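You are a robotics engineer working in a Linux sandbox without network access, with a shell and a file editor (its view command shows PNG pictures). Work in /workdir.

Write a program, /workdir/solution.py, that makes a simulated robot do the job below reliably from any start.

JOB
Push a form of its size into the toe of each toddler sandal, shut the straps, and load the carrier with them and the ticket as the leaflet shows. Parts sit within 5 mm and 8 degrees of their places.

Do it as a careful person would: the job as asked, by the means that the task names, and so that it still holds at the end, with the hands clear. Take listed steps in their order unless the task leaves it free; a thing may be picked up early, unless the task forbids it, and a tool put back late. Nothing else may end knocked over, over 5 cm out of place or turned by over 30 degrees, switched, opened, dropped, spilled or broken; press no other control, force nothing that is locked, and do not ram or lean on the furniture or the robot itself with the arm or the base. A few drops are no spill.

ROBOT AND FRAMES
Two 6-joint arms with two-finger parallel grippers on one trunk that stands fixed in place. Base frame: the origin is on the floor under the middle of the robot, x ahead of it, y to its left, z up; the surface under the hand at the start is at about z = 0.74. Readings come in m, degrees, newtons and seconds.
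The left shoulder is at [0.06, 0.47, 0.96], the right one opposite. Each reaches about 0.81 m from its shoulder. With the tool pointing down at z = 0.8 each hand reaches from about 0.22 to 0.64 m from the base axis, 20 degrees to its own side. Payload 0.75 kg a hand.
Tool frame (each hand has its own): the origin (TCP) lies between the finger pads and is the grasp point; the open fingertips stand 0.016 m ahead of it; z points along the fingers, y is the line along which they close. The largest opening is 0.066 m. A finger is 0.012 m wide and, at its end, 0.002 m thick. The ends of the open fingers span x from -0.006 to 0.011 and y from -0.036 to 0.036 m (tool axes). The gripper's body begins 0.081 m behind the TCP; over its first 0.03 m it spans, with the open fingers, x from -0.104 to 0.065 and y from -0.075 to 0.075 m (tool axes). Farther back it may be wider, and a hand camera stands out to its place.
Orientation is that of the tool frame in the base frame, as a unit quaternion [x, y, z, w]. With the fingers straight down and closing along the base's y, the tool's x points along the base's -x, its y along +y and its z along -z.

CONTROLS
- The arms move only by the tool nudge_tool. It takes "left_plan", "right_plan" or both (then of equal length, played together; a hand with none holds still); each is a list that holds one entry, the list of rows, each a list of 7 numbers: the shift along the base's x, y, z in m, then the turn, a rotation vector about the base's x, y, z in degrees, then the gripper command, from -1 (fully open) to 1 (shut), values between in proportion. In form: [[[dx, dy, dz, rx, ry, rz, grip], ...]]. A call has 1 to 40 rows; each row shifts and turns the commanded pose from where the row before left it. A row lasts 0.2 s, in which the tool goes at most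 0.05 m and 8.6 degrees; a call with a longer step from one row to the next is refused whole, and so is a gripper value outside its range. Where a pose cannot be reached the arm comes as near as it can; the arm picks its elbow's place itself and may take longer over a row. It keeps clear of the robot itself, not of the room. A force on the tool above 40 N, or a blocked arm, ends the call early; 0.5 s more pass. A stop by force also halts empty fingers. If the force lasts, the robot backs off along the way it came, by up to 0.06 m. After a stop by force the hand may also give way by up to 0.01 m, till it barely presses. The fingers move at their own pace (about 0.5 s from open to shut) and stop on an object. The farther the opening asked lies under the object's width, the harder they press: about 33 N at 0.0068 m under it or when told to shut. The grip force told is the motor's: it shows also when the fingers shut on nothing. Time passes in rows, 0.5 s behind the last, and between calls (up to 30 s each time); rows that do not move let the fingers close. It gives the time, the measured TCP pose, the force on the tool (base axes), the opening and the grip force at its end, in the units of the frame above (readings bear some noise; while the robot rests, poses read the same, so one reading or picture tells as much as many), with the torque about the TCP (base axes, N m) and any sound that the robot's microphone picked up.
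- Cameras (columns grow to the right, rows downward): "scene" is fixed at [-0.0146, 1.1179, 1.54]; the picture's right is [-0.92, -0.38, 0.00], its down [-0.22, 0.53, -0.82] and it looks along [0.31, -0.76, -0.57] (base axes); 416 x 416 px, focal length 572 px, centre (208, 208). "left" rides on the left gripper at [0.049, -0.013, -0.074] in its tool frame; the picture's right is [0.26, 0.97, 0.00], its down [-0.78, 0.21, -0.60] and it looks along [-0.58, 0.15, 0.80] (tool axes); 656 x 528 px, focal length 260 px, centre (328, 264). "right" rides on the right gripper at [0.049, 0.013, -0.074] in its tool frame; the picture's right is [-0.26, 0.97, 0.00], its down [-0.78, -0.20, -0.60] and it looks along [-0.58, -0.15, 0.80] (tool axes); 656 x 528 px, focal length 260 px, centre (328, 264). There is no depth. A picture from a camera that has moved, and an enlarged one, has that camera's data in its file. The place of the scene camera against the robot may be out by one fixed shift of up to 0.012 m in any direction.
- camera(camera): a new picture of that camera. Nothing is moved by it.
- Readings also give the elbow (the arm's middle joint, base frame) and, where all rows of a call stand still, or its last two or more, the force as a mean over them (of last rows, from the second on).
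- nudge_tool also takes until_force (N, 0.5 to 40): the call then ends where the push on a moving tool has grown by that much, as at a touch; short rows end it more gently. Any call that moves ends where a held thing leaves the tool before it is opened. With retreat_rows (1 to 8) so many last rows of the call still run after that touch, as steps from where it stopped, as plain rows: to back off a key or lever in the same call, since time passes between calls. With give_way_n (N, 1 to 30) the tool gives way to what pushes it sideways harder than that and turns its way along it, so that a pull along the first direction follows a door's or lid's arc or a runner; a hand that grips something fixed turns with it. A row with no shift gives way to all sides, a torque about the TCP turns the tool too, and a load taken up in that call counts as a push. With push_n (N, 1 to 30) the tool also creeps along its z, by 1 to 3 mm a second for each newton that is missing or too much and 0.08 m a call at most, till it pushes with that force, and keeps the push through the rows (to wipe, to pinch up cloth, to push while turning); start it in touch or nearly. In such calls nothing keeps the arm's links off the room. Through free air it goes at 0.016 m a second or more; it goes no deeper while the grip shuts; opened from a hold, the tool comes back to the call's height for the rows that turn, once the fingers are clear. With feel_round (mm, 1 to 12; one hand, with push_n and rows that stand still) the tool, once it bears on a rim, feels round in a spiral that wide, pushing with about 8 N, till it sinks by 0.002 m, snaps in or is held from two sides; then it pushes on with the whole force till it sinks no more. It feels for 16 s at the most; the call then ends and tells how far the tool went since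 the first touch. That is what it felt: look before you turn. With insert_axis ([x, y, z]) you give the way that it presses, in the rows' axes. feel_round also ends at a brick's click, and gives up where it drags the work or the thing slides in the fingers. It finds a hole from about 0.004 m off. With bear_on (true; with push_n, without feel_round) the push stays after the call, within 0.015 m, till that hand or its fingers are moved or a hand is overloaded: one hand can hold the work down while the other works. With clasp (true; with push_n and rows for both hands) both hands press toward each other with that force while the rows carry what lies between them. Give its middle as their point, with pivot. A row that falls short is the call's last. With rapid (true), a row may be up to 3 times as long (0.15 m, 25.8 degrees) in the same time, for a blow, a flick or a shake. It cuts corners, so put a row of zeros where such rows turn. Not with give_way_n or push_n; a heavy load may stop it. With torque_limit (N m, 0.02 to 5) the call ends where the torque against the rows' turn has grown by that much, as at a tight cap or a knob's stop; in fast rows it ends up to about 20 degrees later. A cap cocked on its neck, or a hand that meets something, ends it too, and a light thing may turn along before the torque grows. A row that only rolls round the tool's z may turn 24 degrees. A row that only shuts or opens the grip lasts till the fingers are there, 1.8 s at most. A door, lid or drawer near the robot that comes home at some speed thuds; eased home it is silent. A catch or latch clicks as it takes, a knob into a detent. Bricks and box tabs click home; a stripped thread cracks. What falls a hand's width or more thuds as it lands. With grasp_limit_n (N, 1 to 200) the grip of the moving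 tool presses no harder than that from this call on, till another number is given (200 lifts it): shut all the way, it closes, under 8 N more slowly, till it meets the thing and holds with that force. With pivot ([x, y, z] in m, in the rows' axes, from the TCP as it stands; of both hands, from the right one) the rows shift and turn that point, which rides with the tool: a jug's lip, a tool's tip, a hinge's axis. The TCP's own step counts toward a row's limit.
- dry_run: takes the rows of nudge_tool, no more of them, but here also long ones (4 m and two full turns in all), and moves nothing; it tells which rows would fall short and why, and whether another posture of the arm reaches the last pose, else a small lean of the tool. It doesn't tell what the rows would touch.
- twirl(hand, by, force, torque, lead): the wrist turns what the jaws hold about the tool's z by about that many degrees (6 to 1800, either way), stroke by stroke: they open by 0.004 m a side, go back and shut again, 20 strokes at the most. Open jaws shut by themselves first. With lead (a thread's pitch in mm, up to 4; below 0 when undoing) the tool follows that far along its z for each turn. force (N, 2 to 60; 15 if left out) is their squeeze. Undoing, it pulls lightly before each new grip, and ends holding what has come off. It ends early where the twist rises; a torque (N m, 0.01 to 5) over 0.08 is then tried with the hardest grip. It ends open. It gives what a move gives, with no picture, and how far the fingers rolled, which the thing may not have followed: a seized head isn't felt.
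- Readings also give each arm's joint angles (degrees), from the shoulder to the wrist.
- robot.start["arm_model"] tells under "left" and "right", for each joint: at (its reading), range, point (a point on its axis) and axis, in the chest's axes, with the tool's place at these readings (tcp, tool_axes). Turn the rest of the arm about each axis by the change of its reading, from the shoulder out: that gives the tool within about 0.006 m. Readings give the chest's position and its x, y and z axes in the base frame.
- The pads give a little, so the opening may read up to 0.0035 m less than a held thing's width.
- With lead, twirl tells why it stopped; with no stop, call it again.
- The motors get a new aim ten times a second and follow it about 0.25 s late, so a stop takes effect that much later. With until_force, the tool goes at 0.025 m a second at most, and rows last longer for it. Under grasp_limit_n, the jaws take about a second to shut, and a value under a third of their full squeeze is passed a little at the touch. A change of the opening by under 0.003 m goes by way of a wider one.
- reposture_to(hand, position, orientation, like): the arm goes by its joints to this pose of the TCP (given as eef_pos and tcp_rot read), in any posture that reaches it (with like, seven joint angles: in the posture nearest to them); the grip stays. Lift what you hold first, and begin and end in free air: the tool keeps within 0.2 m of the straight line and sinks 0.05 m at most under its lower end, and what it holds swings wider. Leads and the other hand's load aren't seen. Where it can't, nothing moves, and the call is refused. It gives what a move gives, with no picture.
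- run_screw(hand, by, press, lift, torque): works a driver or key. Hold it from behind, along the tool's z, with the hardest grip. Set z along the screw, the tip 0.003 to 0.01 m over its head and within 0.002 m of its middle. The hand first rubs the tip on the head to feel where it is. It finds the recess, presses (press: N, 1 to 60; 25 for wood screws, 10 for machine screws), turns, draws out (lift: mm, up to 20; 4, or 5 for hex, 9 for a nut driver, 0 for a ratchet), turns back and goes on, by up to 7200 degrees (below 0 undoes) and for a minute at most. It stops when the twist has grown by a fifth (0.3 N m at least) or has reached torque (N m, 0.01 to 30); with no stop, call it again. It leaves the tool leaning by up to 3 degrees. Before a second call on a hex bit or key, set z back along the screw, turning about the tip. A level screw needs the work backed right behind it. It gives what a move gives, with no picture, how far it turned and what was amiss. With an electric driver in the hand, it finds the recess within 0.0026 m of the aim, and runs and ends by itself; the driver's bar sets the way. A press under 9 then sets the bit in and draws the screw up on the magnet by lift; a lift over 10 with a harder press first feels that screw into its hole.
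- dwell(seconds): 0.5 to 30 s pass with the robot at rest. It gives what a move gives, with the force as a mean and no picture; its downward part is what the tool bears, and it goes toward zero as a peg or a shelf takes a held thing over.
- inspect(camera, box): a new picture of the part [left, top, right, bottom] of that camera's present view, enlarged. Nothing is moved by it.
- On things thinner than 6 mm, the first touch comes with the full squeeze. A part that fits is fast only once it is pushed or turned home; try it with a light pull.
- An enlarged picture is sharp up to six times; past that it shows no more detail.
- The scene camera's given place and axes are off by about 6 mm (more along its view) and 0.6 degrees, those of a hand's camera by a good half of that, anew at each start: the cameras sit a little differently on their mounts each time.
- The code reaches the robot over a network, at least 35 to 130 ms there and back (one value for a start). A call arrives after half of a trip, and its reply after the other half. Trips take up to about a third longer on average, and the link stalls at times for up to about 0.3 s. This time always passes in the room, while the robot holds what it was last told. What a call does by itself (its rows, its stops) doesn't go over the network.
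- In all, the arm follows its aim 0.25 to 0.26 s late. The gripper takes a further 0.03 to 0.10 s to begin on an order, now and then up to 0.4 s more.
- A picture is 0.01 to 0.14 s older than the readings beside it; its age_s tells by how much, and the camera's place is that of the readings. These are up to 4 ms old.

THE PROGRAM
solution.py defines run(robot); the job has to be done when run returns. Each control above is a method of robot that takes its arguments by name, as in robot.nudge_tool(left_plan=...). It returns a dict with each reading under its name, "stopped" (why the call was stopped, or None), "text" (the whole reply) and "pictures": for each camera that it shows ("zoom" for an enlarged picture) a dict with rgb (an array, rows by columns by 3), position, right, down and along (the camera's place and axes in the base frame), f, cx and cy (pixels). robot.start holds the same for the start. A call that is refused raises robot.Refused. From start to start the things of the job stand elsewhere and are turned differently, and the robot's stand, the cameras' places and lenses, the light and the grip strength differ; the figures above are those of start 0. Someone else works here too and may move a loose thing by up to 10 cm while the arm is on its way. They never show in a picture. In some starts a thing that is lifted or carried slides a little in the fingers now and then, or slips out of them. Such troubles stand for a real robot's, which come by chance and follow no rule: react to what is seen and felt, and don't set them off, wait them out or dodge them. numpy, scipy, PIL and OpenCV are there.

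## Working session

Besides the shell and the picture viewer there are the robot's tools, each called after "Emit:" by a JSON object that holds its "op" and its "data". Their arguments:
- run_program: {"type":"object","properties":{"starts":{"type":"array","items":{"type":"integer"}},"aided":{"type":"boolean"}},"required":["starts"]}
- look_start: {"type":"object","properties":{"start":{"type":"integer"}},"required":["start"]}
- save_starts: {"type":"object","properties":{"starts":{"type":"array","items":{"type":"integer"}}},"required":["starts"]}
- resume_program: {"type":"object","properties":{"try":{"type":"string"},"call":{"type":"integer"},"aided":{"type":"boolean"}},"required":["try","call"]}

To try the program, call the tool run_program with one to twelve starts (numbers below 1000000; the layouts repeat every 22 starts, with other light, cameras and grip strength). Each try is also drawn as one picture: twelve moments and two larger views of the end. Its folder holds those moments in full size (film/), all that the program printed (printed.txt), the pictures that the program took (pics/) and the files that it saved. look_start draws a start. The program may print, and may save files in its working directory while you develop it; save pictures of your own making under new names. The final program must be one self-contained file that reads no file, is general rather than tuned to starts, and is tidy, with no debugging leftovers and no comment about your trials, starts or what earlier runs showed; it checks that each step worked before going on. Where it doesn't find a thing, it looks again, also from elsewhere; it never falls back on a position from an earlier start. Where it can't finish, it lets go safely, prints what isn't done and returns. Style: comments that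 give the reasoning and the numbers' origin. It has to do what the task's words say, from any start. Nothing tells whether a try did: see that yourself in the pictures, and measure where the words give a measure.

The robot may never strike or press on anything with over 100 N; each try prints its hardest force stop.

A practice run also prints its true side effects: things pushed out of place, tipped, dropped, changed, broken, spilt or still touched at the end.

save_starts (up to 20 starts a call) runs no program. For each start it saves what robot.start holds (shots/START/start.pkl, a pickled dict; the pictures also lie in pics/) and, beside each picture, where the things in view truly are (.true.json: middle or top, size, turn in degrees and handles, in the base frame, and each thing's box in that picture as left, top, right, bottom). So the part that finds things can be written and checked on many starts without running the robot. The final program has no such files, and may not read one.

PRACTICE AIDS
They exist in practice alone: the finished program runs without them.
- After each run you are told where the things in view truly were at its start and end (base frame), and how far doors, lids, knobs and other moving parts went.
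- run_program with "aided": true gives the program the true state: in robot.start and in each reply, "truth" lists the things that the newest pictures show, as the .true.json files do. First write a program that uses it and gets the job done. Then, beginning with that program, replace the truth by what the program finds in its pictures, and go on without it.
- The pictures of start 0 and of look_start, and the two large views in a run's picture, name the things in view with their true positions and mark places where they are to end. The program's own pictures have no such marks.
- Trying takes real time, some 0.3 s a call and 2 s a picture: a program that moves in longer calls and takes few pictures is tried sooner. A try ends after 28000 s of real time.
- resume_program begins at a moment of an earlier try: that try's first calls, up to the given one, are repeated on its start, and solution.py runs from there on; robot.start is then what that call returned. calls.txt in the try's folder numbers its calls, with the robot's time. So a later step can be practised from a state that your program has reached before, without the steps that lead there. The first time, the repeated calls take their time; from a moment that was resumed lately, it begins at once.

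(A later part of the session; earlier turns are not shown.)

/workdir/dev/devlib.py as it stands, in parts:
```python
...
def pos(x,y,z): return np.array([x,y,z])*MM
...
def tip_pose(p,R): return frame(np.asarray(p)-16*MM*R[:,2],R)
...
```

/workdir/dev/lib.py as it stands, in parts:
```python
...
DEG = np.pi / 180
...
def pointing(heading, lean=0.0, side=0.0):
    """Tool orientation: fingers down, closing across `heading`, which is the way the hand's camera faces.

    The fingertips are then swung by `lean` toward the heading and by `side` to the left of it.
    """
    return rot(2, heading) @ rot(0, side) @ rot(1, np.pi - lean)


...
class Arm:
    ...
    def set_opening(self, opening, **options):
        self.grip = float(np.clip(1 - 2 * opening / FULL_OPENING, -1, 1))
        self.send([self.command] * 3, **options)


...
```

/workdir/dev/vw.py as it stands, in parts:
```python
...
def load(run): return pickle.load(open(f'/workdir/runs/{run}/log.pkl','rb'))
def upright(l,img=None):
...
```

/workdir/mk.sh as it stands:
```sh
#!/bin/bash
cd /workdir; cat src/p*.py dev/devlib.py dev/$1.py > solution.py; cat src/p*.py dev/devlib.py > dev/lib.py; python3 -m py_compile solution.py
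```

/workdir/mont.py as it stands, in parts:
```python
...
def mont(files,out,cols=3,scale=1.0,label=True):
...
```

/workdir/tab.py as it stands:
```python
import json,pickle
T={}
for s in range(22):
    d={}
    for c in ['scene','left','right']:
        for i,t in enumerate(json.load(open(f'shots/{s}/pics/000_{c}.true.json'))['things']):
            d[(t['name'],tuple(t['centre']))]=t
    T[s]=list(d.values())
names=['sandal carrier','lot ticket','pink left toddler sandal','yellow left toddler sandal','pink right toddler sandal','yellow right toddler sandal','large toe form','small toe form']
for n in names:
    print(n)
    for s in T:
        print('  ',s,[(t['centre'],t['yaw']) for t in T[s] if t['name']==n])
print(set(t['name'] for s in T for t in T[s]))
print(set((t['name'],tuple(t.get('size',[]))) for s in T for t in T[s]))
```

```bash
cd /workdir && cat src/p5_fit.py dev/devlib.py dev/e6.py dev/e7.py dev/sh.py
```

```text
# ---------------------------------------------------------------- fitting outlines

def hull_of(view, points):
    return cv2.convexHull(view.project(points).astype(np.float32))[:, 0]


def covered(view, parts, grow=0):
    """Mask of the pixels that convex parts (given in the table's frame) cover."""
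    mask = np.zeros(view.size[::-1], np.uint8)
    for part in parts:
        hull = np.round(hull_of(view, part).clip(-2e4, 2e4) - 0.5).astype(np.int32)
        cv2.fillConvexPoly(mask, hull, 1)
        if grow:
            cv2.polylines(mask, [hull], True, 1, 2 * grow)
    return mask


def lookup(mask, pixels, beyond=1):
    """The mask's values at the pixels, and `beyond` outside the picture."""
    at = np.floor(pixels).astype(int)
    inside = np.all((at >= 0) & (at < mask.shape[::-1]), axis=1)
    values = np.full(len(at), beyond, mask.dtype)
    values[inside] = mask[at[inside, 1], at[inside, 0]]
    return values


def finger_mask(view):
    pieces = [apply(view.tool, finger[k:k + 8]) for finger in finger_parts(view.opening) for k in range(0, 20, 4)]
    return covered(view, pieces, grow=int(view.focal / 80))


def outline(view, parts, spacing):
    """Points on the silhouette of a union of convex parts, their pixels and the outward normals."""
    points, normals = [], []
    for part in parts:
        pixels = view.project(part).astype(np.float32)
        corners = cv2.convexHull(pixels, returnPoints=False)[:, 0]
        following = np.roll(corners, -1)
        sides = pixels[following] - pixels[corners]
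        ends = np.r_[0, np.cumsum(np.linalg.norm(sides, axis=1))]
        at = np.arange(spacing / 2, min(ends[-1], 3000 * spacing), spacing)
        k = np.searchsorted(ends, at) - 1
        share = ((at - ends[k]) / (ends[k + 1] - ends[k]))[:, None]
        points.append((1 - share) * part[corners[k]] + share * part[following[k]])
        normals.append(unit(sides[k])[:, ::-1] * (1, -1))
    points, normals = np.vstack(points), np.vstack(normals)
    pixels = view.project(points)
    free = lookup(covered(view, parts), pixels + 3 * normals) == 0
    return points[free], pixels[free], normals[free]


ON_TABLE = np.array([0.03, 0.03, 1e-5, 1e-5, 1e-5, 0.5])


def fit_outline(views, parts, pose, colours, reaches, freedom=ON_TABLE, about=None, hiding=()):
    """Move a shape until its silhouette lies on the edges in the views.

    colours: tests for the thing's colour and its background's. reaches: how far (mm) to search in each round.
    freedom: how far the thing may be off along and round the axes of the frame `about` (its own by default).
    hiding: convex parts of other things that may cover it.
    Returns the pose, the share of the visible outline that fits, and that outline's length.
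    """
    about = pose if about is None else about
    masks = [view.fingers | covered(view, hiding, grow=int(view.focal / 100)) for view in views]
    x = np.zeros(6)
    for reach in reaches:
        motion = about @ small_motion(x) @ inv(about)
        placed = [apply(motion @ pose, part) for part in parts]
        rows, visible = [], 0
        for view, mask in zip(views, masks):
            pixel = np.linalg.norm(view.pose[:3, 3] - (motion @ pose)[:3, 3]) / view.focal
            points, pixels, normals = outline(view, placed, max(2 * MM / pixel, 2))
            seen = lookup(mask, pixels) == 0
            if not seen.any():
                continue
            visible += seen.sum()
            points, pixels, normals = points[seen], pixels[seen], normals[seen]
            offsets, found = find_edges(view, pixels, normals, max(reach * MM / pixel, 1.5), *colours)
            # An edge and the camera span a plane, in which the shape's point should lie.
            edges = (pixels + offsets[:, None] * normals - view.centre)[found] / view.focal
            planes = unit(np.c_[normals[found], -np.sum(edges * normals[found], axis=1)]) @ view.pose[:3, :3].T
            noise = np.hypot(0.4 * MM, 0.4 * pixel)       # the shapes' error, and the edges'
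            rows.append(np.c_[apply(inv(motion @ about), points[found]), planes @ about[:3, :3],
                              planes @ (view.pose[:3, 3] - about[:3, 3]), np.full(len(planes), noise)])
        rows = np.vstack(rows + [np.zeros((0, 8))])
        if len(rows) < 8:
            return pose, 0.0, 0.0
        points, planes, levels, noise = rows[:, :3], rows[:, 3:6], rows[:, 6], rows[:, 7]
        for _ in range(5):
            turned = points @ exp_rot(x[3:]).T
            misfit = np.sum((turned + x[:3]) * planes, axis=1) - levels
            # Neighbouring points err alike, so that about ten of them count as one.
            weights = 0.1 / (noise ** 2 + (0.15 * reach * MM) ** 2) / (1 + (misfit / (noise + 0.15 * reach * MM)) ** 2)
            slopes = np.c_[planes, np.cross(turned, planes)]
            x = x - np.linalg.solve(slopes.T * weights @ slopes + np.diag(freedom ** -2.0),
                                    slopes.T @ (weights * misfit) + x / freedom ** 2)
    share = np.sum(np.abs(misfit) < 2.5 * noise) / visible
    return about @ small_motion(x) @ inv(about) @ pose, share, visible * 2 * MM


def pinkness(colours):
    return (colours[..., 0] - colours[..., 1]) / (brightness(colours) + 0.1)


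def is_pink(colours):
    return (pinkness(colours) > 0.08) & (colours[..., 2] > colours[..., 1])


def is_yellow(colours):
    return (blueness(colours) < -0.08) & (colours[..., 1] - colours[..., 2] > 0.6 * (colours[..., 0] - colours[..., 1]))


def is_dark(colours):
    return brightness(colours) < 0.36


def is_ground(colours):
    """Table or plate, out of deep shadow."""
    return (brightness(colours) > 0.3) & (pinkness(colours) < 0.06) & (blueness(colours) > -0.06)


SANDAL_COLOUR = {24: is_pink, 21: is_yellow}


import pickle
np.set_printoptions(precision=4,suppress=True,linewidth=160)
LOG=[]
def shot(arm,tag='',box=None):
    r=arm.robot.camera(camera=arm.name) if box is None else arm.robot.inspect(camera=arm.name,box=[int(v) for v in box])
    pic=r['pictures'][arm.name if box is None else 'zoom']
    v=View(arm,pic,tag=='cal'); LOG.append(dict(tag=tag,arm=arm.name,pic=pic,joints=v.joints,opening=arm.opening,pose=v.pose,errors=arm.errors.copy(),mount=arm.mount,truth=r.get('truth'))); v.truth=r.get('truth')
    return v
def save(**kw): pickle.dump(dict(log=LOG,**kw),open('log.pkl','wb'))
def show(arm,tag=''):
    P,G=arm.pose,arm.goal
    print(tag,arm.name[0],'t%.0f'%arm.reply['time'],P[:3,3].round(4),'err',((P[:3,3]-G[:3,3])*1e3).round(1),(log_rot(P[:3,:3]@G[:3,:3].T)/DEG).round(1),'F',arm.reply[arm.name+'_force'],'op',arm.opening,arm.reply[arm.name+'_gripper_force'],[l for l in arm.reply['text'].split('\n') if 'sound' in l or 'heard' in l])
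def swing(arm,T,tol=None):
    q=arm.solve(T)
    if q is None: raise Failed('no ik')
    arm.follow(arm.joint_path(arm.wanted,q))
    if tol: arm.settle(tol)
def aim(arm,target,dist,R,pix=(0,-0.4)):
    M=arm.camera_mount(); ray=R@M[:3,:3]@unit(np.array([*pix,1.]))
    return frame(np.asarray(target)-dist*ray-R@M[:3,3],R)
def park(arm): swing(arm,frame((.27,.47*arm.side,1.0),pointing(0)))
def calib(robot,verbose=True):
    arms=[Arm(robot,'left'),Arm(robot,'right')]
    park(arms[1]); sight=[]; car=[]
    for arm in arms:
        s=arm.side
        swing(arm,frame((.38,.12*s,1.06),pointing(0,-8*DEG)))
        v=shot(arm,'cal'); C=rough_carrier_pose(v)
        if car and abs(wrap(yaw_of(C)-yaw_of(car[0])))>np.pi/2: C=C@flat(0,0,np.pi,0)
        if not car:
            if abs(wrap(yaw_of(C)))>np.pi/2: C=C@flat(0,0,np.pi,0)
            car.append(C)
        f=fit_plate(v,C,(25,12,6,3,2)); sight.append((arm,v.joints,0,*f)); adjust(arms,sight,car)
        for hd,lean,side,dist in [(0,10,-20,.3),(-90,10,10,.3),(170,-30,0,.3),(90,-10,-25,.3),(-30,-15,0,.28)]:
            best=None
            for dh,dl,ds,dy in itertools.product((0,-20,20,-40,40),(0,10,-10,20,-20),(0,10,-10,20,-20),(0,.05,.1)):
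                T=aim(arm,car[0][:3,3]+[0,dy*s,0],dist,pointing((hd+dh)*s*DEG,(lean+dl)*DEG,(side+ds)*s*DEG))
                if arm.solve(T,5*DEG) is not None and T[2,3]>.9 and T[0,3]<.62:
                    c=abs(dh)/2+abs(dl)+abs(ds)+dy*100
                    if best is None or c<best[0]: best=(c,T)
            if best is None: print('no view'); continue
            swing(arm,best[1]); v=shot(arm,'cal'); f=fit_plate(v,car[0],(30,15,8,4,2))
            if f is None: print('no fit'); continue
            pre=gap(car[0]@f[0],v.pose)
            sight.append((arm,v.joints,0,*f)); m=adjust(arms,sight,car)
            if verbose: print(arm.name,(v.joints/DEG).round(0),'pre',round(pre[0]*1e3,1),round(pre[1]/DEG,2),m.round(1))
        print((arm.errors/np.r_[[DEG]*6,[MM]*3,[DEG]*3,[MM]*3,[DEG]*2]).round(2))
        park(arm)
    print('carrier',car[0][:3,3],yaw_of(car[0])/DEG)
    return arms,sight,car
def zoomshot(arm,target,radius,tag=''):
    cam=arm.camera_pose(arm.joints); X=apply(inv(cam),np.asarray(target)); c=X[:2]/X[2]*260+[328,264]
    h=max(radius/X[2]*260*1.15,44); w=h*656/528
    w=min(w,328);h=min(h,264); c=np.clip(c,[w,h],[656-w,528-h])
    return shot(arm,tag,[c[0]-w,c[1]-h,c[0]+w,c[1]+h])
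def orbit(arm,target,az,el,dist,zmin=.865):
    d=np.array([np.cos(el)*np.cos(az),np.cos(el)*np.sin(az),np.sin(el)]); cam=np.asarray(target)+dist*d; M=arm.camera_mount(); best=None
    for hd,lean,side in itertools.product(range(-180,180,15),range(-40,61,10),range(-40,41,10)):
        R=pointing(hd*DEG,lean*DEG,side*DEG); X=(R@M[:3,:3]).T@-d
        if X[2]<.5: continue
        u,v=X[:2]/X[2]
        if not(abs(u)<.5 and -.62<v<-.5): continue
        T=frame(cam-R@M[:3,3],R)
        if T[2,3]<zmin or T[0,3]>.68: continue
        if apply(T,np.array(list(itertools.product((-.104,.065),(-.075,.075),(-.081,-.15)))))[:,2].min()<zmin-.02: continue
        q=arm.solve(T,3*DEG)
        if q is None: continue
        c=abs(lean)+abs(side)+abs(u)*40+np.abs(q-arm.wanted).sum()/DEG*.05
        if best is None or c<best[0]: best=(c,T)
    return None if best is None else best[1]
def hop(arm,T,z=.93):
    G=arm.goal
    if G[2,3]<z:
        U=raised(G,z-G[2,3])
        if arm.solve(U) is not None: arm.move(U,step=.03)
    U=raised(T,max(z-T[2,3],0))
    if arm.solve(U) is None: U=T
    swing(arm,U)
    if U is not T: arm.move(T,step=.03)
def true_things(robot):
    return robot.start['truth']
_take=Arm.take_reading
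def take(self,reply):
    _take(self,reply)
    odd=[l for l in reply['text'].split('\n') if not l.startswith(('time','left_','right_','chest','left joints','right joints','truth'))]
    if odd: print('  NOTE t%.0f'%reply['time'],odd, {k:v for k,v in reply.items() if not k.startswith(('time','left_','right_','chest','left joints','right joints','truth','text','pictures'))})
Arm.take_reading=take
_follow=Arm.follow
def follow(self,path,free=True,**kw):
    _follow(self,path,free,**kw)
    d,a=gap(self.pose,self.goal)
    if d>.012 and free: print('  OFF',d,a/DEG,self.reply['text'],(self.wanted/DEG).round(0))
    if d>.04: raise Failed('off')
Arm.follow=follow

def cached_calib(robot,start):
    import os
    f=f'/workdir/tmp/cal{start}.pkl'
    if os.path.exists(f):
        arms=[Arm(robot,'left'),Arm(robot,'right')]; E,car=pickle.load(open(f,'rb'))
        for a,(e,w) in zip(arms,E): a.errors=e; a.whites=w; park(a)
        return arms,car
    arms,sight,car=calib(robot,True); pickle.dump(([(a.errors,a.whites) for a in arms],car),open('cal.pkl','wb')); return arms,car
def ps(T): return '(%.1f %.1f %.1f | y%.1f p%.1f r%.1f)'%(*(T[:3,3]*1e3),*Rotation.from_matrix(T[:3,:3]).as_euler('ZYX',degrees=True))
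def mark(T,parts): LOG[-1].setdefault('ov',[]).extend([apply(T,p) for p in parts])
def scene(robot,box,tag='scene'):
    r=robot.inspect(camera='scene',box=box); LOG.append(dict(tag=tag,arm='scene',pic=r['pictures']['zoom'],pose=stated_camera_pose(r['pictures']['zoom'])))
def scene_at(robot,P,rad,tag='scene'):
    p=robot.start['pictures']['scene']; X=apply(inv(stated_camera_pose(p)),np.asarray(P)); c=X[:2]/X[2]*p['f']+[p['cx'],p['cy']]; h=rad/X[2]*p['f']
    scene(robot,[int(v) for v in (c[0]-h,c[1]-h,c[0]+h,c[1]+h)],tag)
def pos(x,y,z): return np.array([x,y,z])*MM
class Counting:
    def __init__(s,robot,n=0): s.__dict__.update(r=robot,n=n,start=robot.start,Refused=robot.Refused)
    def __getattr__(s,k):
        if k.startswith('__'): raise AttributeError(k)
        f=getattr(s.r,k)
        def g(*a,**kw):
            s.n+=1; return f(*a,**kw)
        return g
class _P(pickle.Pickler):
    def persistent_id(s,o):
        if isinstance(o,Counting): return 'robot'
        if isinstance(o,type) and globals().get(o.__name__) is o and o.__module__==Arm.__module__: return 'c:'+o.__name__
        if callable(o) and getattr(o,'__globals__',None) is globals() and o.__name__ in globals(): return 'c:'+o.__name__
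def checkpoint(robot,state,tag=''):
    with open(f'ck{robot.n}.pkl','wb') as f: _P(f).dump(state)
    print('CHECKPOINT',robot.n,tag)
def restore(robot,run,n):
    class U(pickle.Unpickler):
        def persistent_load(s,k): return robot if k=='robot' else globals()[k[2:]]
    robot.n=n; robot.start=pickle.load(open(f"/workdir/shots/{int(run.split('start')[1])%22}/start.pkl",'rb')); return U(open(f'/workdir/runs/{run}/ck{n}.pkl','rb')).load()
def locate(arm,parts,T,colours,rad,tag,hid=lambda T:[],freedom=ON_TABLE):
    v=zoomshot(arm,apply(T,pos(0,0,20)),rad,tag); T2,sh,ln=fit_outline([v],parts,T,colours,(10,5,3,2),hiding=hid(T),freedom=freedom); mark(T2,parts); print(tag,ps(T),ps(T2),round(sh,2),ln); return T2
def inhand(arm,tag,T,parts,col,hid=lambda T:[],fr=np.r_[[.004]*3,[.1]*3]):
    v=shot(arm,tag); T2,sh,ln=fit_outline([v],parts,T,col,(8,5,3,2),freedom=fr,about=v.tool,hiding=hid(T)); mark(T2,parts); print(tag,'rel',ps(inv(T)@T2),'abs',ps(T2),round(sh,2),round(ln,3)); return inv(T2)@v.tool
def tip_pose(p,R): return frame(np.asarray(p)-16*MM*R[:,2],R)
def wall_grasp(size,side,lean,back=False,x=-2.6,depth=19):
    p=COLLAR(side*x)*SCALE[size]
    return tip_pose(p*MM-[0,0,(depth-3)*MM],pointing(side*18.5*DEG+(np.pi if back else 0),lean))
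def run(robot):
  robot=Counting(robot)
  try:
    arms,car=cached_calib(robot,8); L,R=arms; C=car[0]
    size,foot=21,1; parts=sandal_parts(size,foot); col=(SANDAL_COLOUR[size],is_ground); k=SCALE[size]
    S=flat(.5266,-.3455,106.8*DEG); hid=lambda T:[apply(T,p) for p in strap_parts(size,foot,STRAP_OPEN)]
    pocket=C@frame(pos(-20.2,-58,7))
    G=wall_grasp(size,-1,20*DEG); R.set_opening(.026)
    hop(R,raised(S@G,.08)); R.move(raised(S@G,.02)); R.settle(.001); R.move(S@G,step=.006,tolerance=.0008); show(R,'at')
    R.set_opening(0); R.move(raised(S@G,.1),step=.015); show(R,'up'); G2=inhand(R,'up',R.pose@inv(G),parts,col,hid)
    swing(R,raised(pocket@G,.07)); R.move(raised(pocket@G,.012),step=.012,tolerance=.0008); show(R,'low')
    R.move(raised(pocket@G,-.002),step=.004,free=False); show(R,'down'); shot(R,'down')
    R.set_opening(.024); R.move(raised(R.goal,.1),step=.015); S=R.pose@inv(inhand(R,'after',pocket,parts,col,hid)); print(ps(inv(C)@S))
    F=flat(.3576,-.2043,111*DEG); fp=form_parts(size); fcol=(is_dark,lambda c:brightness(c)>.4)
    hop(L,orbit(L,pocket[:3,3],110*DEG,40*DEG,.36)); look=lambda t:zoomshot(L,apply(pocket,pos(0,0,30)),.09,t)
    checkpoint(robot,(arms,C,pocket),'seated')
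    G=tip_pose(pos(5*k,0,8),pointing(0,30*DEG)); R.set_opening(.06)
    hop(R,raised(F@G,.07)); R.move(raised(F@G,.02),tolerance=.001); R.move(F@G,step=.006,tolerance=.0008); show(R,'at'); inhand(R,'fopen',F,fp,fcol)
    R.set_opening(0); show(R,'shut'); G1=inhand(R,'fshut',F,fp,fcol)
    R.move(raised(F@G,.12),step=.015); show(R,'up'); G1=inhand(R,'fup',R.pose@inv(G1),fp,fcol); scene_at(robot,R.pose[:3,3],.08)
    at=lambda nose,e:pocket@frame(pos((nose-37.5)*k,0,FOOTBED*k+e))@G
    swing(R,at(15,70)); R.move(at(16,38),tolerance=.001); look('f38'); G1=inhand(R,'f38',R.pose@inv(G1),fp,fcol)
    checkpoint(robot,(arms,C,pocket,G),'form over')
    for nose,e in (18,22),(26,12),(35,3),(38,0):
        R.move(at(nose,e),step=.004,free=False); show(R,'in'); look('f%d'%e)
    shot(R,'in'); R.set_opening(R.opening+.008); show(R,'rel'); look('rel')
    R.move(at(25,14),at(14,30),at(10,70),step=.008); look('out'); shot(R,'out')
    checkpoint(robot,(arms,C,pocket),'form in')
    R.set_opening(0)
    P=lambda x,z:pocket@tip_pose(pos(x*k,0,z*k),pointing(0,30*DEG))
    R.move(P(-58,70),P(-50,42),step=.008,tolerance=.001); look('push0')
    for x in (-30,-20,-12,-8,-4,0,4,8):
        R.move(P(x,42),step=.004,free=False); show(R,'push%d'%x)
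        if x in(-20,-4,8): look('push%d'%x)
        if np.linalg.norm(R.pose[:3,3]-R.goal[:3,3])>.006: break
    R.move(P(-20,44),P(-30,90),step=.008); look('pushed'); shot(R,'pushed')
    checkpoint(robot,(arms,C,pocket),'pushed')
  finally: save()
def run(robot):
  robot=Counting(robot)
  try:
    arms,car=cached_calib(robot,8); L,R=arms; C=car[0]
    size=21; k=SCALE[size]
    F=flat(.3576,-.2043,111*DEG); fp=form_parts(size); fcol=(is_dark,lambda c:brightness(c)>.45)
    for lean,gx,gz,force in [(0,-10,3,200),(0,-10,3,5),(30,-8,5,200),(30,-8,5,5),(30,-8,5,12),(30,5,5,5),(15,0,4,10),(0,5,4,10)]:
        R.set_opening(.06,grasp_limit_n=force); tag='%d %d %d %d'%(lean,gx,gz,force); print('----',tag)
        hop(R,orbit(R,F[:3,3],200*DEG,75*DEG,.22),.86); F=locate(R,fp,F,fcol,.06,'loc')
        G=tip_pose(pos(gx*k,0,gz),pointing(0,lean*DEG))
        hop(R,raised(F@G,.05),.83); R.move(raised(F@G,.012),tolerance=.001); R.move(F@G,step=.006,tolerance=.0008); show(R,'at')
        R.set_opening(0); show(R,'shut')
        try:
            R.move(raised(F@G,.012),step=.004); show(R,'up'); inhand(R,tag,R.pose@inv(G),fp,fcol)
            for i in range(2):
                R.take_reading(robot.dwell(seconds=6)); show(R,'dwell')
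            inhand(R,tag+' late',R.pose@inv(G),fp,fcol)
            R.move(raised(F@G,.001),step=.004)
        except Failed as e: print(e)
        R.set_opening(.06); R.move(raised(R.goal,.06))
  finally: save()
from vw import *
import glob
def lastrun(): return sorted(glob.glob('/workdir/runs/[0-9]*'))[-1].split('/')[-1]
def draw(l,g=1):
    im=(255*(l['pic']['rgb'][...,::-1]/255)**g).astype(np.uint8)
    for P in l.get('ov',[]): cv2.polylines(im,[(cv2.convexHull(projl(l,P).astype(np.float32)).clip(-3000,3000)*16-8).astype(np.int32)],True,(0,255,0),1,cv2.LINE_AA,4)
    if l['arm']=='scene': im=cv2.resize(im,(528,528)); im=np.pad(im,((0,0),(0,128),(0,0)))
    cv2.putText(im,l['tag'],(5,22),0,.8,(0,255,255),2); return im
if __name__=='__main__':
    run=lastrun() if sys.argv[1]=='-' else sys.argv[1]
    L=load(run)['log']; S=[l for l in L if (any(l['tag'].startswith(t) for t in sys.argv[4:]) if sys.argv[4:] else l['tag']!='cal')]
    mont([draw(l,.8) for l in S],'/workdir/tmp/m.png',int(sys.argv[2]),float(sys.argv[3])); print(run,len(S))
```

```bash
cd /workdir && cat dev/vw.py mont.py; ls runs; ls pics | head; ls start0 start0/pics; python3 tab.py | head -80
```

```text
import sys; sys.path.insert(0,'/workdir/dev'); sys.path.insert(0,'/workdir')
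from lib import *
from mont import mont
def load(run): return pickle.load(open(f'/workdir/runs/{run}/log.pkl','rb'))
def upright(l,img=None):
    img=l['pic']['rgb'][...,::-1].copy() if img is None else img
    R=l['pose'][:3,:3]; p=l['pic']; h,w=img.shape[:2]
    ray=R@unit(np.array([(w/2-p['cx'])/p['f'],(h/2-p['cy'])/p['f'],1]))
    x=unit(np.cross(ray,[0,0,1.])); y=np.cross(ray,x)
    K=np.array([[p['f'],0,p['cx']],[0,p['f'],p['cy']],[0,0,1]]); f2=p['f']/(R.T@ray)[2]**1.5
    K2=np.array([[f2,0,w/2],[0,f2,h/2],[0,0,1]])
    out=cv2.warpPerspective(img,K2@np.array([x,y,ray])@R@np.linalg.inv(K),(w,h),flags=cv2.INTER_CUBIC)
    cv2.putText(out,l['tag'],(5,22),0,.8,(0,255,255),2); return out
if __name__=='__main__':
    L=load(sys.argv[1])['log']; S=[l for l in L if any(l['tag'].startswith(t) for t in sys.argv[4:])]
    mont([upright(l) for l in S],'/workdir/tmp/m.png',int(sys.argv[2]),float(sys.argv[3])); print(len(S))
def projl(l,P):
    X=apply(inv(l['pose']),P); p=l['pic']; return X[...,:2]/X[...,2:]*p['f']+[p['cx'],p['cy']]
def rectify(l,T,ax,level,ur,vr,res=.25,grid=10,gamma=1):
    "ax: two axis indices of T's frame for image right and up; level: third coordinate (mm)"
    u,v=np.meshgrid(np.arange(ur[0],ur[1],res)+res/2,np.arange(vr[1],vr[0],-res)-res/2)
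    P=np.zeros(u.shape+(3,))+level; P[...,ax[0]]=u; P[...,ax[1]]=v
    uv=projl(l,apply(T,P*MM)).astype(np.float32)-.5
    im=cv2.remap(l['pic']['rgb'][...,::-1].copy(),uv[...,0],uv[...,1],cv2.INTER_CUBIC)
    im=(255*(im/255.)**gamma).astype(np.uint8)
    if grid:
        ov=im.copy()
        for a in range(int(np.ceil(ur[0]/grid))*grid,int(ur[1]),grid):
            x=int(round((a-ur[0])/res)); cv2.line(ov,(x,0),(x,9999),(0,255,0) if a else (255,255,0),1)
            if a%(2*grid)==0: cv2.putText(im,str(a),(x+1,12),0,.4,(0,0,255),1);cv2.putText(ov,str(a),(x+1,12),0,.4,(0,0,255),1)
        for a in range(int(np.ceil(vr[0]/grid))*grid,int(vr[1]),grid):
            y=int(round((vr[1]-a)/res)); cv2.line(ov,(0,y),(9999,y),(0,255,0) if a else (255,255,0),1)
            if a%(2*grid)==0: cv2.putText(im,str(a),(1,y-1),0,.4,(0,0,255),1);cv2.putText(ov,str(a),(1,y-1),0,.4,(0,0,255),1)
        im=cv2.addWeighted(im,.7,ov,.3,0)
    return im
def hcat(ims,out='/workdir/tmp/m.png'):
    h=max(i.shape[0] for i in ims); r=np.hstack([np.pad(i,((0,h-i.shape[0]),(0,6),(0,0))) for i in ims])
    if out: cv2.imwrite(out,r)
    return r
def vcat(ims,out='/workdir/tmp/m.png'):
    w=max(i.shape[1] for i in ims); r=np.vstack([np.pad(i,((0,6),(0,w-i.shape[1]),(0,0))) for i in ims])
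    if out: cv2.imwrite(out,r)
    return r
import sys,cv2,numpy as np
def mont(files,out,cols=3,scale=1.0,label=True):
    ims=[cv2.imread(f) if isinstance(f,str) else f for f in files]
    h=max(i.shape[0] for i in ims); w=max(i.shape[1] for i in ims)
    rows=(len(ims)+cols-1)//cols
    M=np.zeros((rows*h,cols*w,3),np.uint8)
    for k,i in enumerate(ims):
        r,c=divmod(k,cols); M[r*h:r*h+i.shape[0],c*w:c*w+i.shape[1]]=i
        if label and isinstance(files[k],str): cv2.putText(M,files[k][-28:],(c*w+3,r*h+14),0,0.45,(0,255,255),1)
    if scale!=1: M=cv2.resize(M,None,fx=scale,fy=scale,interpolation=cv2.INTER_AREA if scale<1 else cv2.INTER_CUBIC)
    cv2.imwrite(out,M)
if __name__=='__main__':
    mont(sys.argv[4:],sys.argv[1],int(sys.argv[2]),float(sys.argv[3]))
002_start1
004_start0
005_start0
006_start8
007_start1
007_start8
008_start8
009_start8
010_start8
011_start8
012_start8
013_start8
014_start8
x11
start0:
pics

start0/pics:
000_left.json
000_left.png
000_right.json
000_right.png
000_scene.json
000_scene.png
sandal carrier
   0 [([0.554, 0.085, 0.754], -90.0)]
   1 [([0.585, 0.023, 0.754], -87.0)]
   2 [([0.542, -0.053, 0.754], -85.0)]
   3 [([0.525, 0.01, 0.754], 93.0)]
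   4 [([0.584, 0.013, 0.754], -98.0)]
   5 [([0.584, 0.02, 0.754], -97.0)]
   6 [([0.531, -0.095, 0.754], -88.0)]
   7 [([0.535, 0.038, 0.754], -96.0)]
   8 [([0.529, 0.026, 0.754], -88.0)]
   9 [([0.556, -0.055, 0.754], -87.0)]
   10 [([0.511, 0.13, 0.754], -90.0)]
   11 [([0.555, -0.009, 0.754], -95.0)]
   12 [([0.564, 0.116, 0.754], -83.0)]
   13 [([0.52, 0.017, 0.754], -88.0)]
   14 [([0.548, -0.05, 0.754], -86.0)]
   15 [([0.511, -0.07, 0.754], -90.0)]
   16 [([0.55, 0.006, 0.754], -93.0)]
   17 [([0.599, -0.161, 0.754], -90.0)]
   18 [([0.536, 0.018, 0.754], -94.0)]
   19 [([0.5, 0.031, 0.754], -90.0)]
   20 [([0.462, 0.02, 0.754], 91.0)]
   21 [([0.523, 0.042, 0.754], -92.0)]
lot ticket
   0 [([0.741, -0.185, 0.785], -58.0)]
   1 [([0.737, -0.292, 0.785], -85.0)]
   2 [([0.676, -0.394, 0.785], -67.0)]
   3 [([0.667, -0.333, 0.785], -85.0)]
   4 [([0.782, -0.31, 0.785], -62.0)]
   5 [([0.575, -0.313, 0.785], -121.0)]
   6 [([0.616, -0.46, 0.785], -54.0)]
   7 [([0.699, -0.248, 0.785], -100.0)]
   8 [([0.689, -0.251, 0.785], -125.0)]
   9 [([0.744, -0.322, 0.785], -123.0)]
   10 [([0.649, -0.228, 0.785], -109.0)]
   11 [([0.697, -0.396, 0.785], -65.0)]
   12 [([0.727, -0.188, 0.785], -122.0)]
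   13 [([0.731, -0.297, 0.785], -53.0)]
   14 [([0.74, -0.372, 0.785], -77.0)]
   15 [([0.674, -0.365, 0.785], -100.0)]
   16 [([0.731, -0.313, 0.785], -86.0)]
   17 [([0.699, -0.472, 0.785], -70.0)]
   18 [([0.669, -0.265, 0.785], -59.0)]
   19 [([0.738, -0.294, 0.785], -70.0)]
   20 [([0.685, -0.209, 0.785], -102.0)]
   21 [([0.736, -0.228, 0.785], -85.0)]
pink left toddler sandal
   0 [([0.39, -0.281, 0.77], -10.0)]
   1 [([0.402, -0.355, 0.77], 178.0)]
   2 [([0.431, -0.451, 0.77], 155.0)]
   3 [([0.432, -0.472, 0.77], -176.0)]
   4 [([0.424, -0.366, 0.77], -9.0)]
   5 [([0.416, -0.379, 0.77], 7.0)]
   6 [([0.321, -0.478, 0.77], 19.0)]
   7 [([0.349, -0.32, 0.77], 149.0)]
   8 [([0.36, -0.358, 0.77], -102.0)]
   9 [([0.373, -0.481, 0.77], -42.0)]
   10 [([0.38, -0.233, 0.77], -31.0)]
   11 [([0.464, -0.516, 0.77], 2.0)]
   12 [([0.461, -0.386, 0.77], -11.0)]
   13 [([0.369, -0.416, 0.77], -124.0)]
   14 [([0.351, -0.372, 0.77], -75.0)]
   15 [([0.342, -0.389, 0.77], 180.0)]
   16 [([0.361, -0.325, 0.77], -72.0)]
   17 [([0.371, -0.422, 0.77], -63.0)]
   18 [([0.414, -0.309, 0.77], -175.0)]
   19 [([0.356, -0.306, 0.77], -5.0)]
   20 [([0.307, -0.331, 0.77], -13.0)]
   21 [([0.387, -0.305, 0.77], 122.0)]
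yellow left toddler sandal
   0 [([0.562, -0.236, 0.767], 8.0)]
   1 [([0.63, -0.315, 0.767], -8.0)]
   2 [([0.573, -0.482, 0.767], 169.0)]
   3 [([0.579, -0.378, 0.767], 0.0)]
   4 [([0.618, -0.413, 0.767], -164.0)]
   5 [([0.661, -0.445, 0.767], -115.0)]
   6 [([0.509, -0.411, 0.767], 8.0)]
   7 [([0.538, -0.27, 0.767], 116.0)]
   8 [([0.529, -0.352, 0.767], 17.0)]
   9 [([0.571, -0.416, 0.767], 128.0)]Exception ignored on flushing sys.stdout:
BrokenPipeError: [Errno 32] Broken pipe
```

View /workdir/start0/pics/000_scene.png

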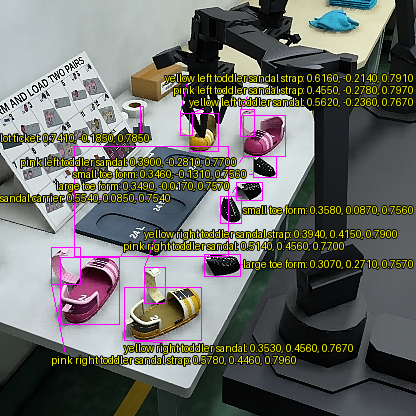

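```bash
cd /workdir && ls runs/002_start1 runs/002_start1/pics runs/004_start0/pics runs/005_start0/pics | head -120; cd dev; python3 -c "
from vw import *
L=load('x11')['log']
print([(i,l['tag']) for i,l in enumerate(L)])
"
```

```text
runs/002_start1:
pics

runs/002_start1/pics:
000_left.json
000_left.png
000_right.json
000_right.png
000_scene.json
000_scene.png

runs/004_start0/pics:
000_left.json
000_left.png
000_right.json
000_right.png
000_scene.json
000_scene.png
001_zoom.json
001_zoom.png
002_zoom.json
002_zoom.png
003_zoom.json
003_zoom.png
004_zoom.json
004_zoom.png
005_zoom.json
005_zoom.png
006_zoom.json
006_zoom.png

runs/005_start0/pics:
000_left.json
000_left.png
000_right.json
000_right.png
000_scene.json
000_scene.png
002_left.json
002_left.png
003_zoom.json
003_zoom.png
004_zoom.json
004_zoom.png
005_zoom.json
005_zoom.png
006_zoom.json
006_zoom.png
007_zoom.json
007_zoom.png
008_zoom.json
008_zoom.png
009_zoom.json
009_zoom.png
010_zoom.json
010_zoom.png
011_zoom.json
011_zoom.png
012_zoom.json
012_zoom.png
013_zoom.json
013_zoom.png
014_zoom.json
014_zoom.png
[(0, 'cal'), (1, 'cal'), (2, 'cal'), (3, 'cal'), (4, 'cal'), (5, 'cal'), (6, 'cal'), (7, 'cal'), (8, 'cal'), (9, 'cal'), (10, 'cal'), (11, 'cal'), (12, 'pinkL -12 89'), (13, 'pinkL -12.0 55'), (14, 'pinkL 33.0 55'), (15, 'pinkL 78.0 55'), (16, 'pinkL 123.0 55'), (17, 'pinkL 168.0 55'), (18, 'pinkL 258.0 55'), (19, 'pinkL 303.0 55'), (20, 'pinkL 78.0 25'), (21, 'pinkL 123.0 25'), (22, 'pinkL 168.0 25'), (23, 'pinkL 258.0 25'), (24, 'pinkL 303.0 25'), (25, 'small 111 89'), (26, 'small 111.0 55'), (27, 'small 201.0 55'), (28, 'small 291.0 55'), (29, 'small 381.0 55'), (30, 'small 111.0 27'), (31, 'small 156.0 27'), (32, 'small 291.0 27'), (33, 'ticket 145 25'), (34, 'ticket 180 50'), (35, 'ticket 235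 30'), (36, 'ticket 145 75'), (37, 'ticket 270 40'), (38, 'holder 180 30'), (39, 'holder 180 80'), (40, 'holder 270 35'), (41, 'holder 230 55'), (42, 'pocket 180 80'), (43, 'pocket 270 35'), (44, 'yellowR -84 89'), (45, 'yellowR -84.0 55'), (46, 'yellowR 6.0 55'), (47, 'yellowR 96.0 55'), (48, 'yellowR 186.0 55'), (49, 'yellowR -84.0 25'), (50, 'yellowR 96.0 25'), (51, 'large -69 89'), (52, 'large -69.0 55'), (53, 'large 21.0 55'), (54, 'large 111.0 55'), (55, 'large 201.0 55'), (56, 'large 21.0 27'), (57, 'large 66.0 27'), (58, 'large 201.0 27'), (59, 'large 246.0 27'), (60, 'g_front'), (61, 'g_front'), (62, 'g_side'), (63, 'g_side'), (64, 'g_front0'), (65, 'g_front0'), (66, 'g_back'), (67, 'g_back')]
```

```bash
cd /workdir && python3 mont.py tmp/m.png 4 0.7 runs/005_start0/pics/00[3-9]_zoom.png runs/005_start0/pics/01*_zoom.png
```

```text
(no output)
```

View /workdir/tmp/m.png

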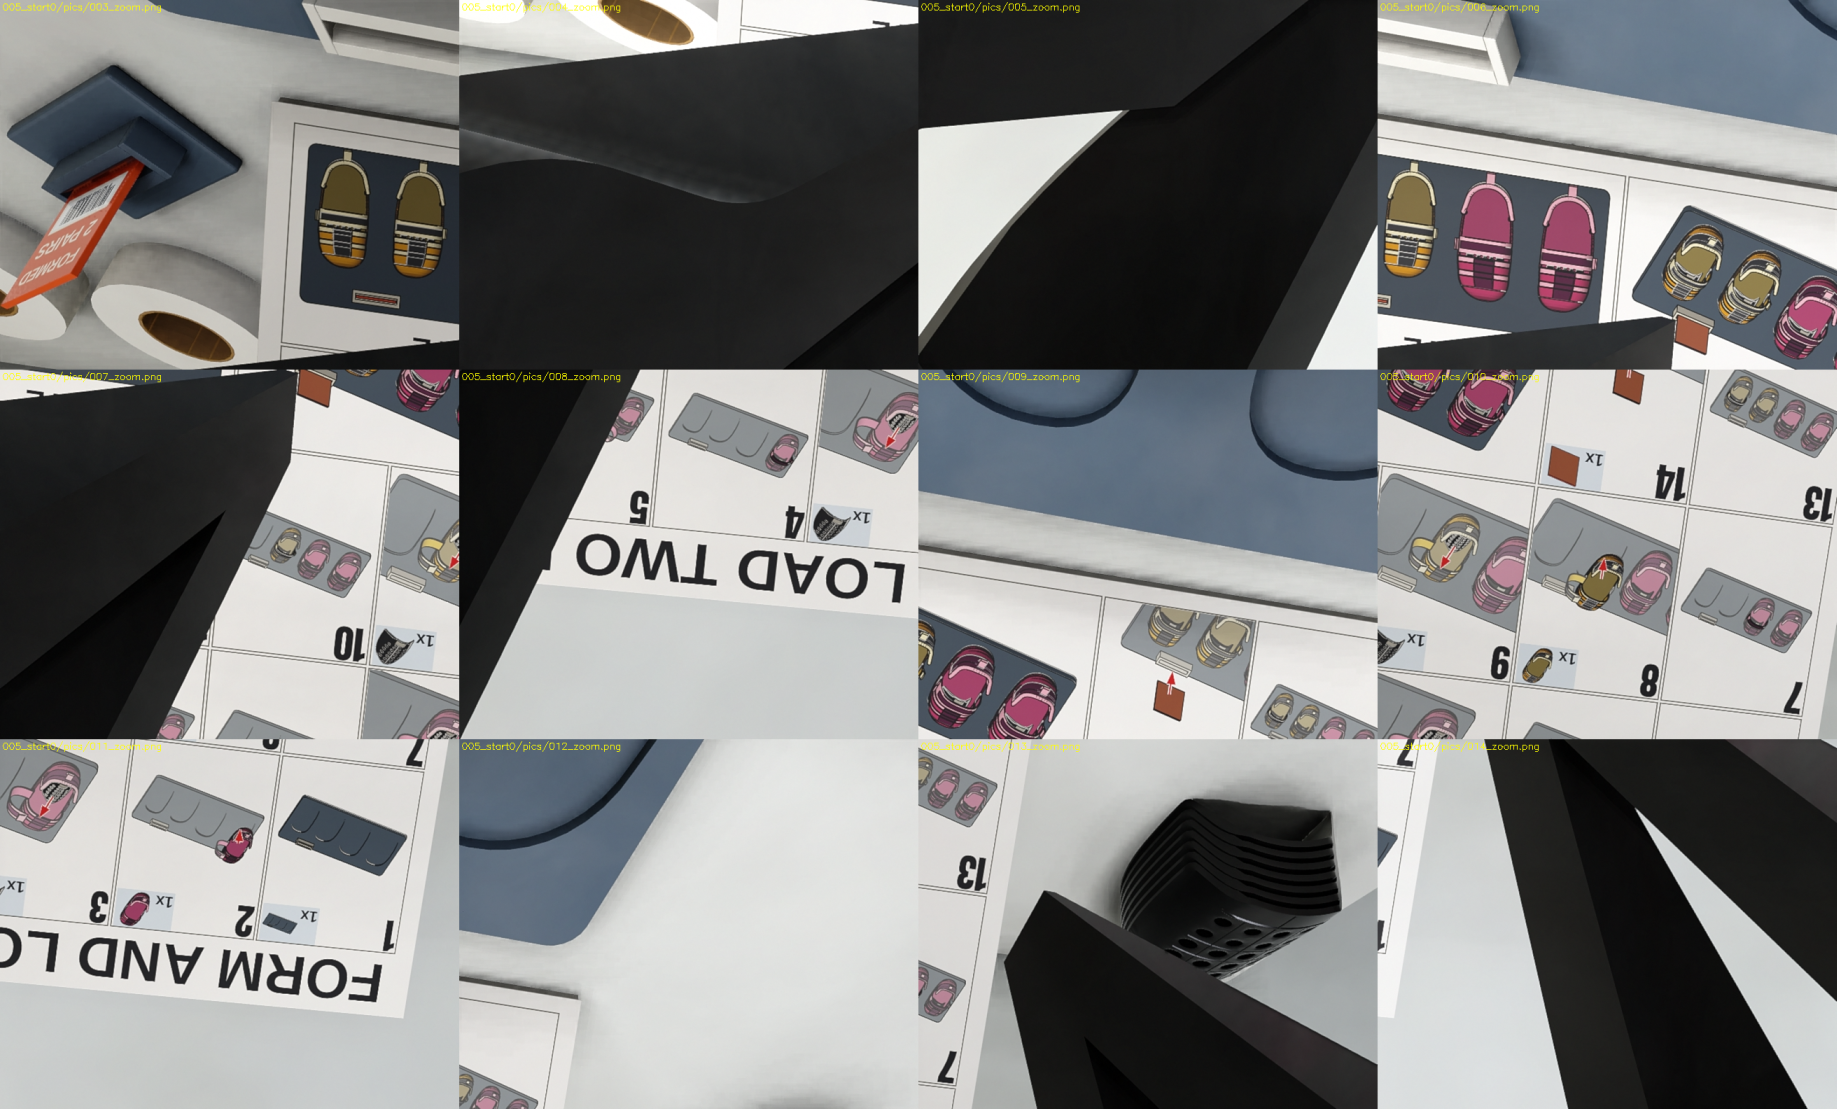

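```bash
cd /workdir/dev && python3 -c "
from vw import *
L=load('x11')['log']
mont([upright(L[i]) for i in (26,27,28,31,32,58,33,35,37,38,39,40)],'/workdir/tmp/m.png',4,.7)
"
```

```text
(no output)
```

View /workdir/tmp/m.png

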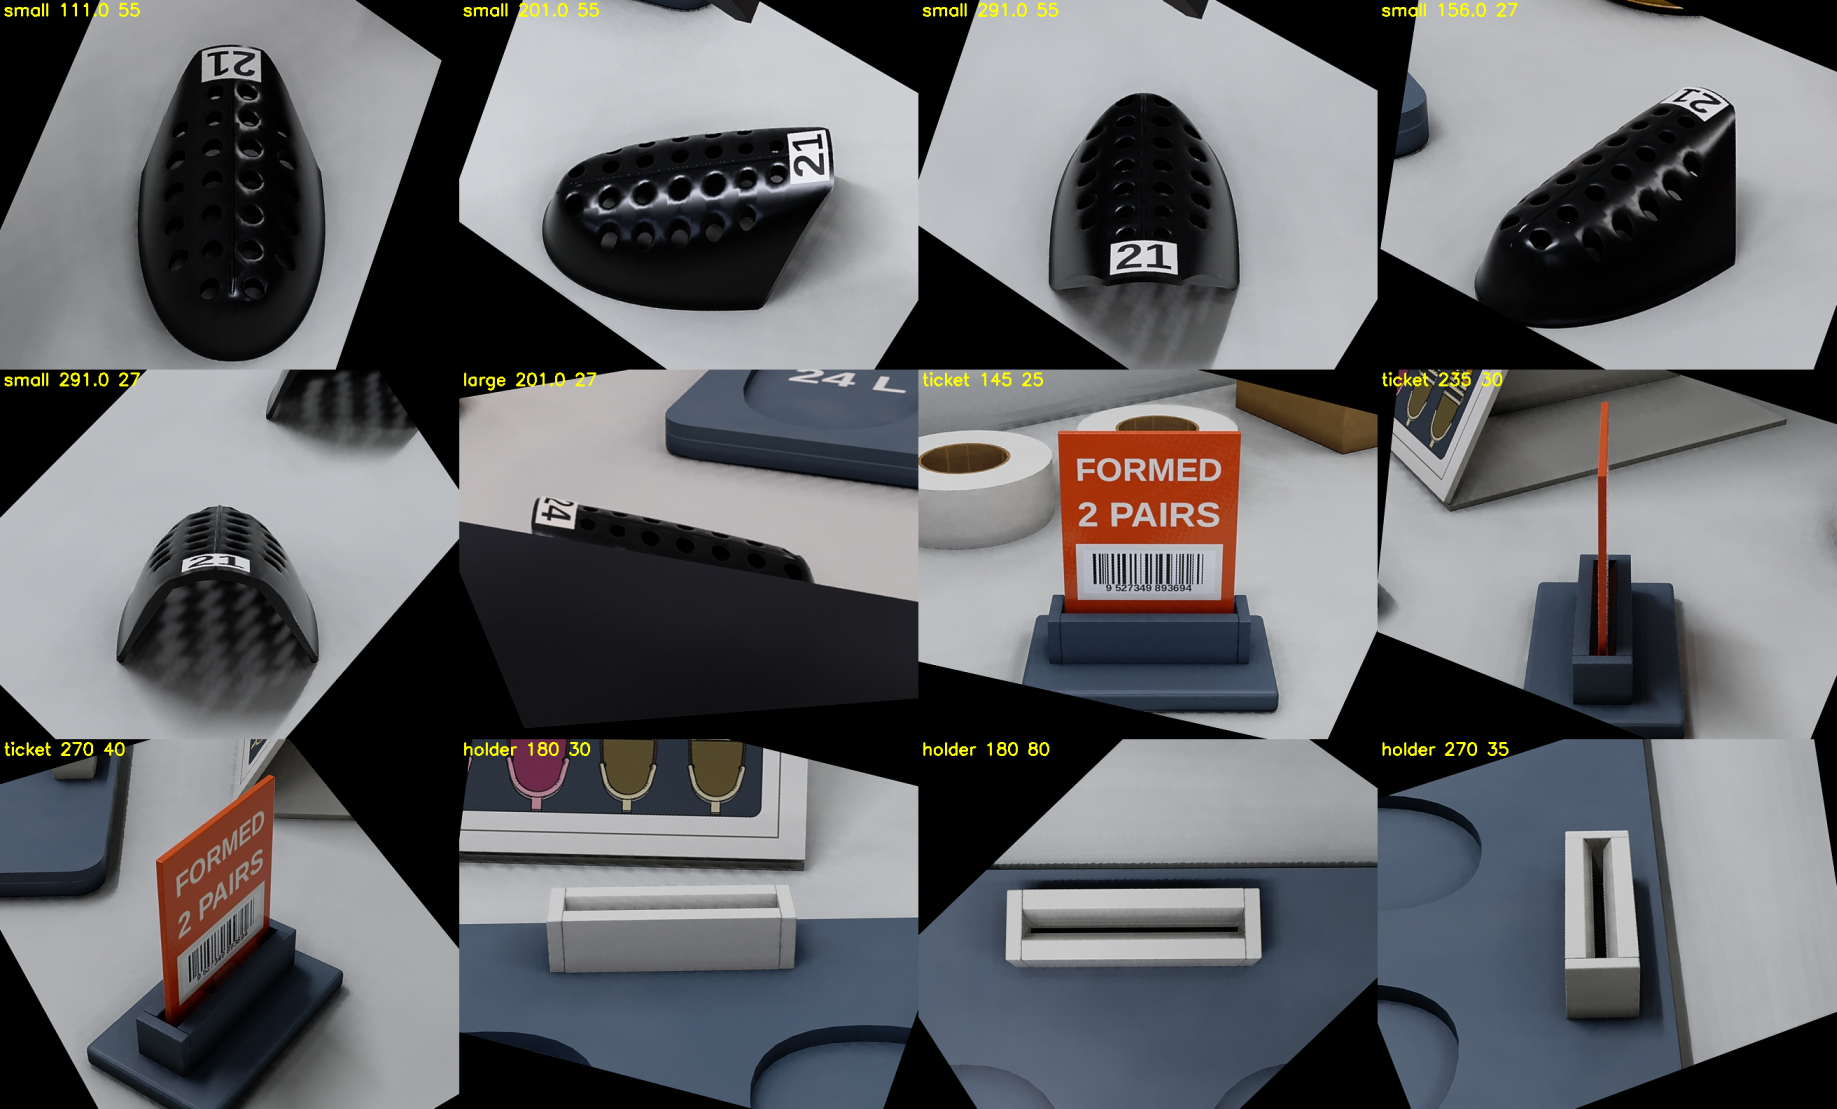

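```bash
cd /workdir && python3 - <<'E'
import re
s=open('dev/devlib.py').read()
s=s.replace("""'right joints','truth'))]
    if odd: print('  NOTE t%.0f'%reply['time'],odd, {k:v for k,v in reply.items() if not k.startswith(('time','left_','right_','chest','left joints','right joints','truth','text','pictures'))})""","""'right joints','truth')) and 'stops so far' not in l]
    if odd: print('  NOTE t%.0f'%reply['time'],str(odd)[:200])""")
s=s.replace("print('  OFF',d,a/DEG,self.reply['text'],(self.wanted/DEG).round(0))","print('  OFF %.1f mm %.1f deg'%(d*1e3,a/DEG),(self.wanted/DEG).round(0))")
open('dev/devlib.py','w').write(s)
s=open('dev/e6.py').read()
s=s.replace("G=tip_pose(pos(5*k,0,8),pointing(0,30*DEG)); R.set_opening(.06)","G=tip_pose(pos(0*k,0,5),pointing(0,30*DEG)); R.set_opening(.06,grasp_limit_n=8)")
s=s.replace("R.set_opening(0)\n    P=","R.set_opening(0,grasp_limit_n=200)\n    P=")
open('dev/e6.py','w').write(s)
E
./mk.sh e6; ls runs/014_start8; cat runs/014_start8/calls.txt | head -20
```

```text
calls.txt
film
film.png
log.pkl
pics
printed.txt
solution.py
1 8.6 s nudge_tool
2 10.8 s nudge_tool
3 19.5 s nudge_tool
4 20.7 s nudge_tool
5 27.5 s nudge_tool
6 28.6 s nudge_tool
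7 28.6 s inspect
8 33.7 s nudge_tool
9 34.7 s nudge_tool
10 36.0 s nudge_tool
11 37.0 s nudge_tool
12 38.2 s nudge_tool
13 39.2 s nudge_tool
14 40.3 s nudge_tool
15 41.7 s nudge_tool
16 43.5 s nudge_tool
17 45.1 s nudge_tool
18 46.6 s nudge_tool
19 47.8 s nudge_tool
20 48.8 s nudge_tool
```

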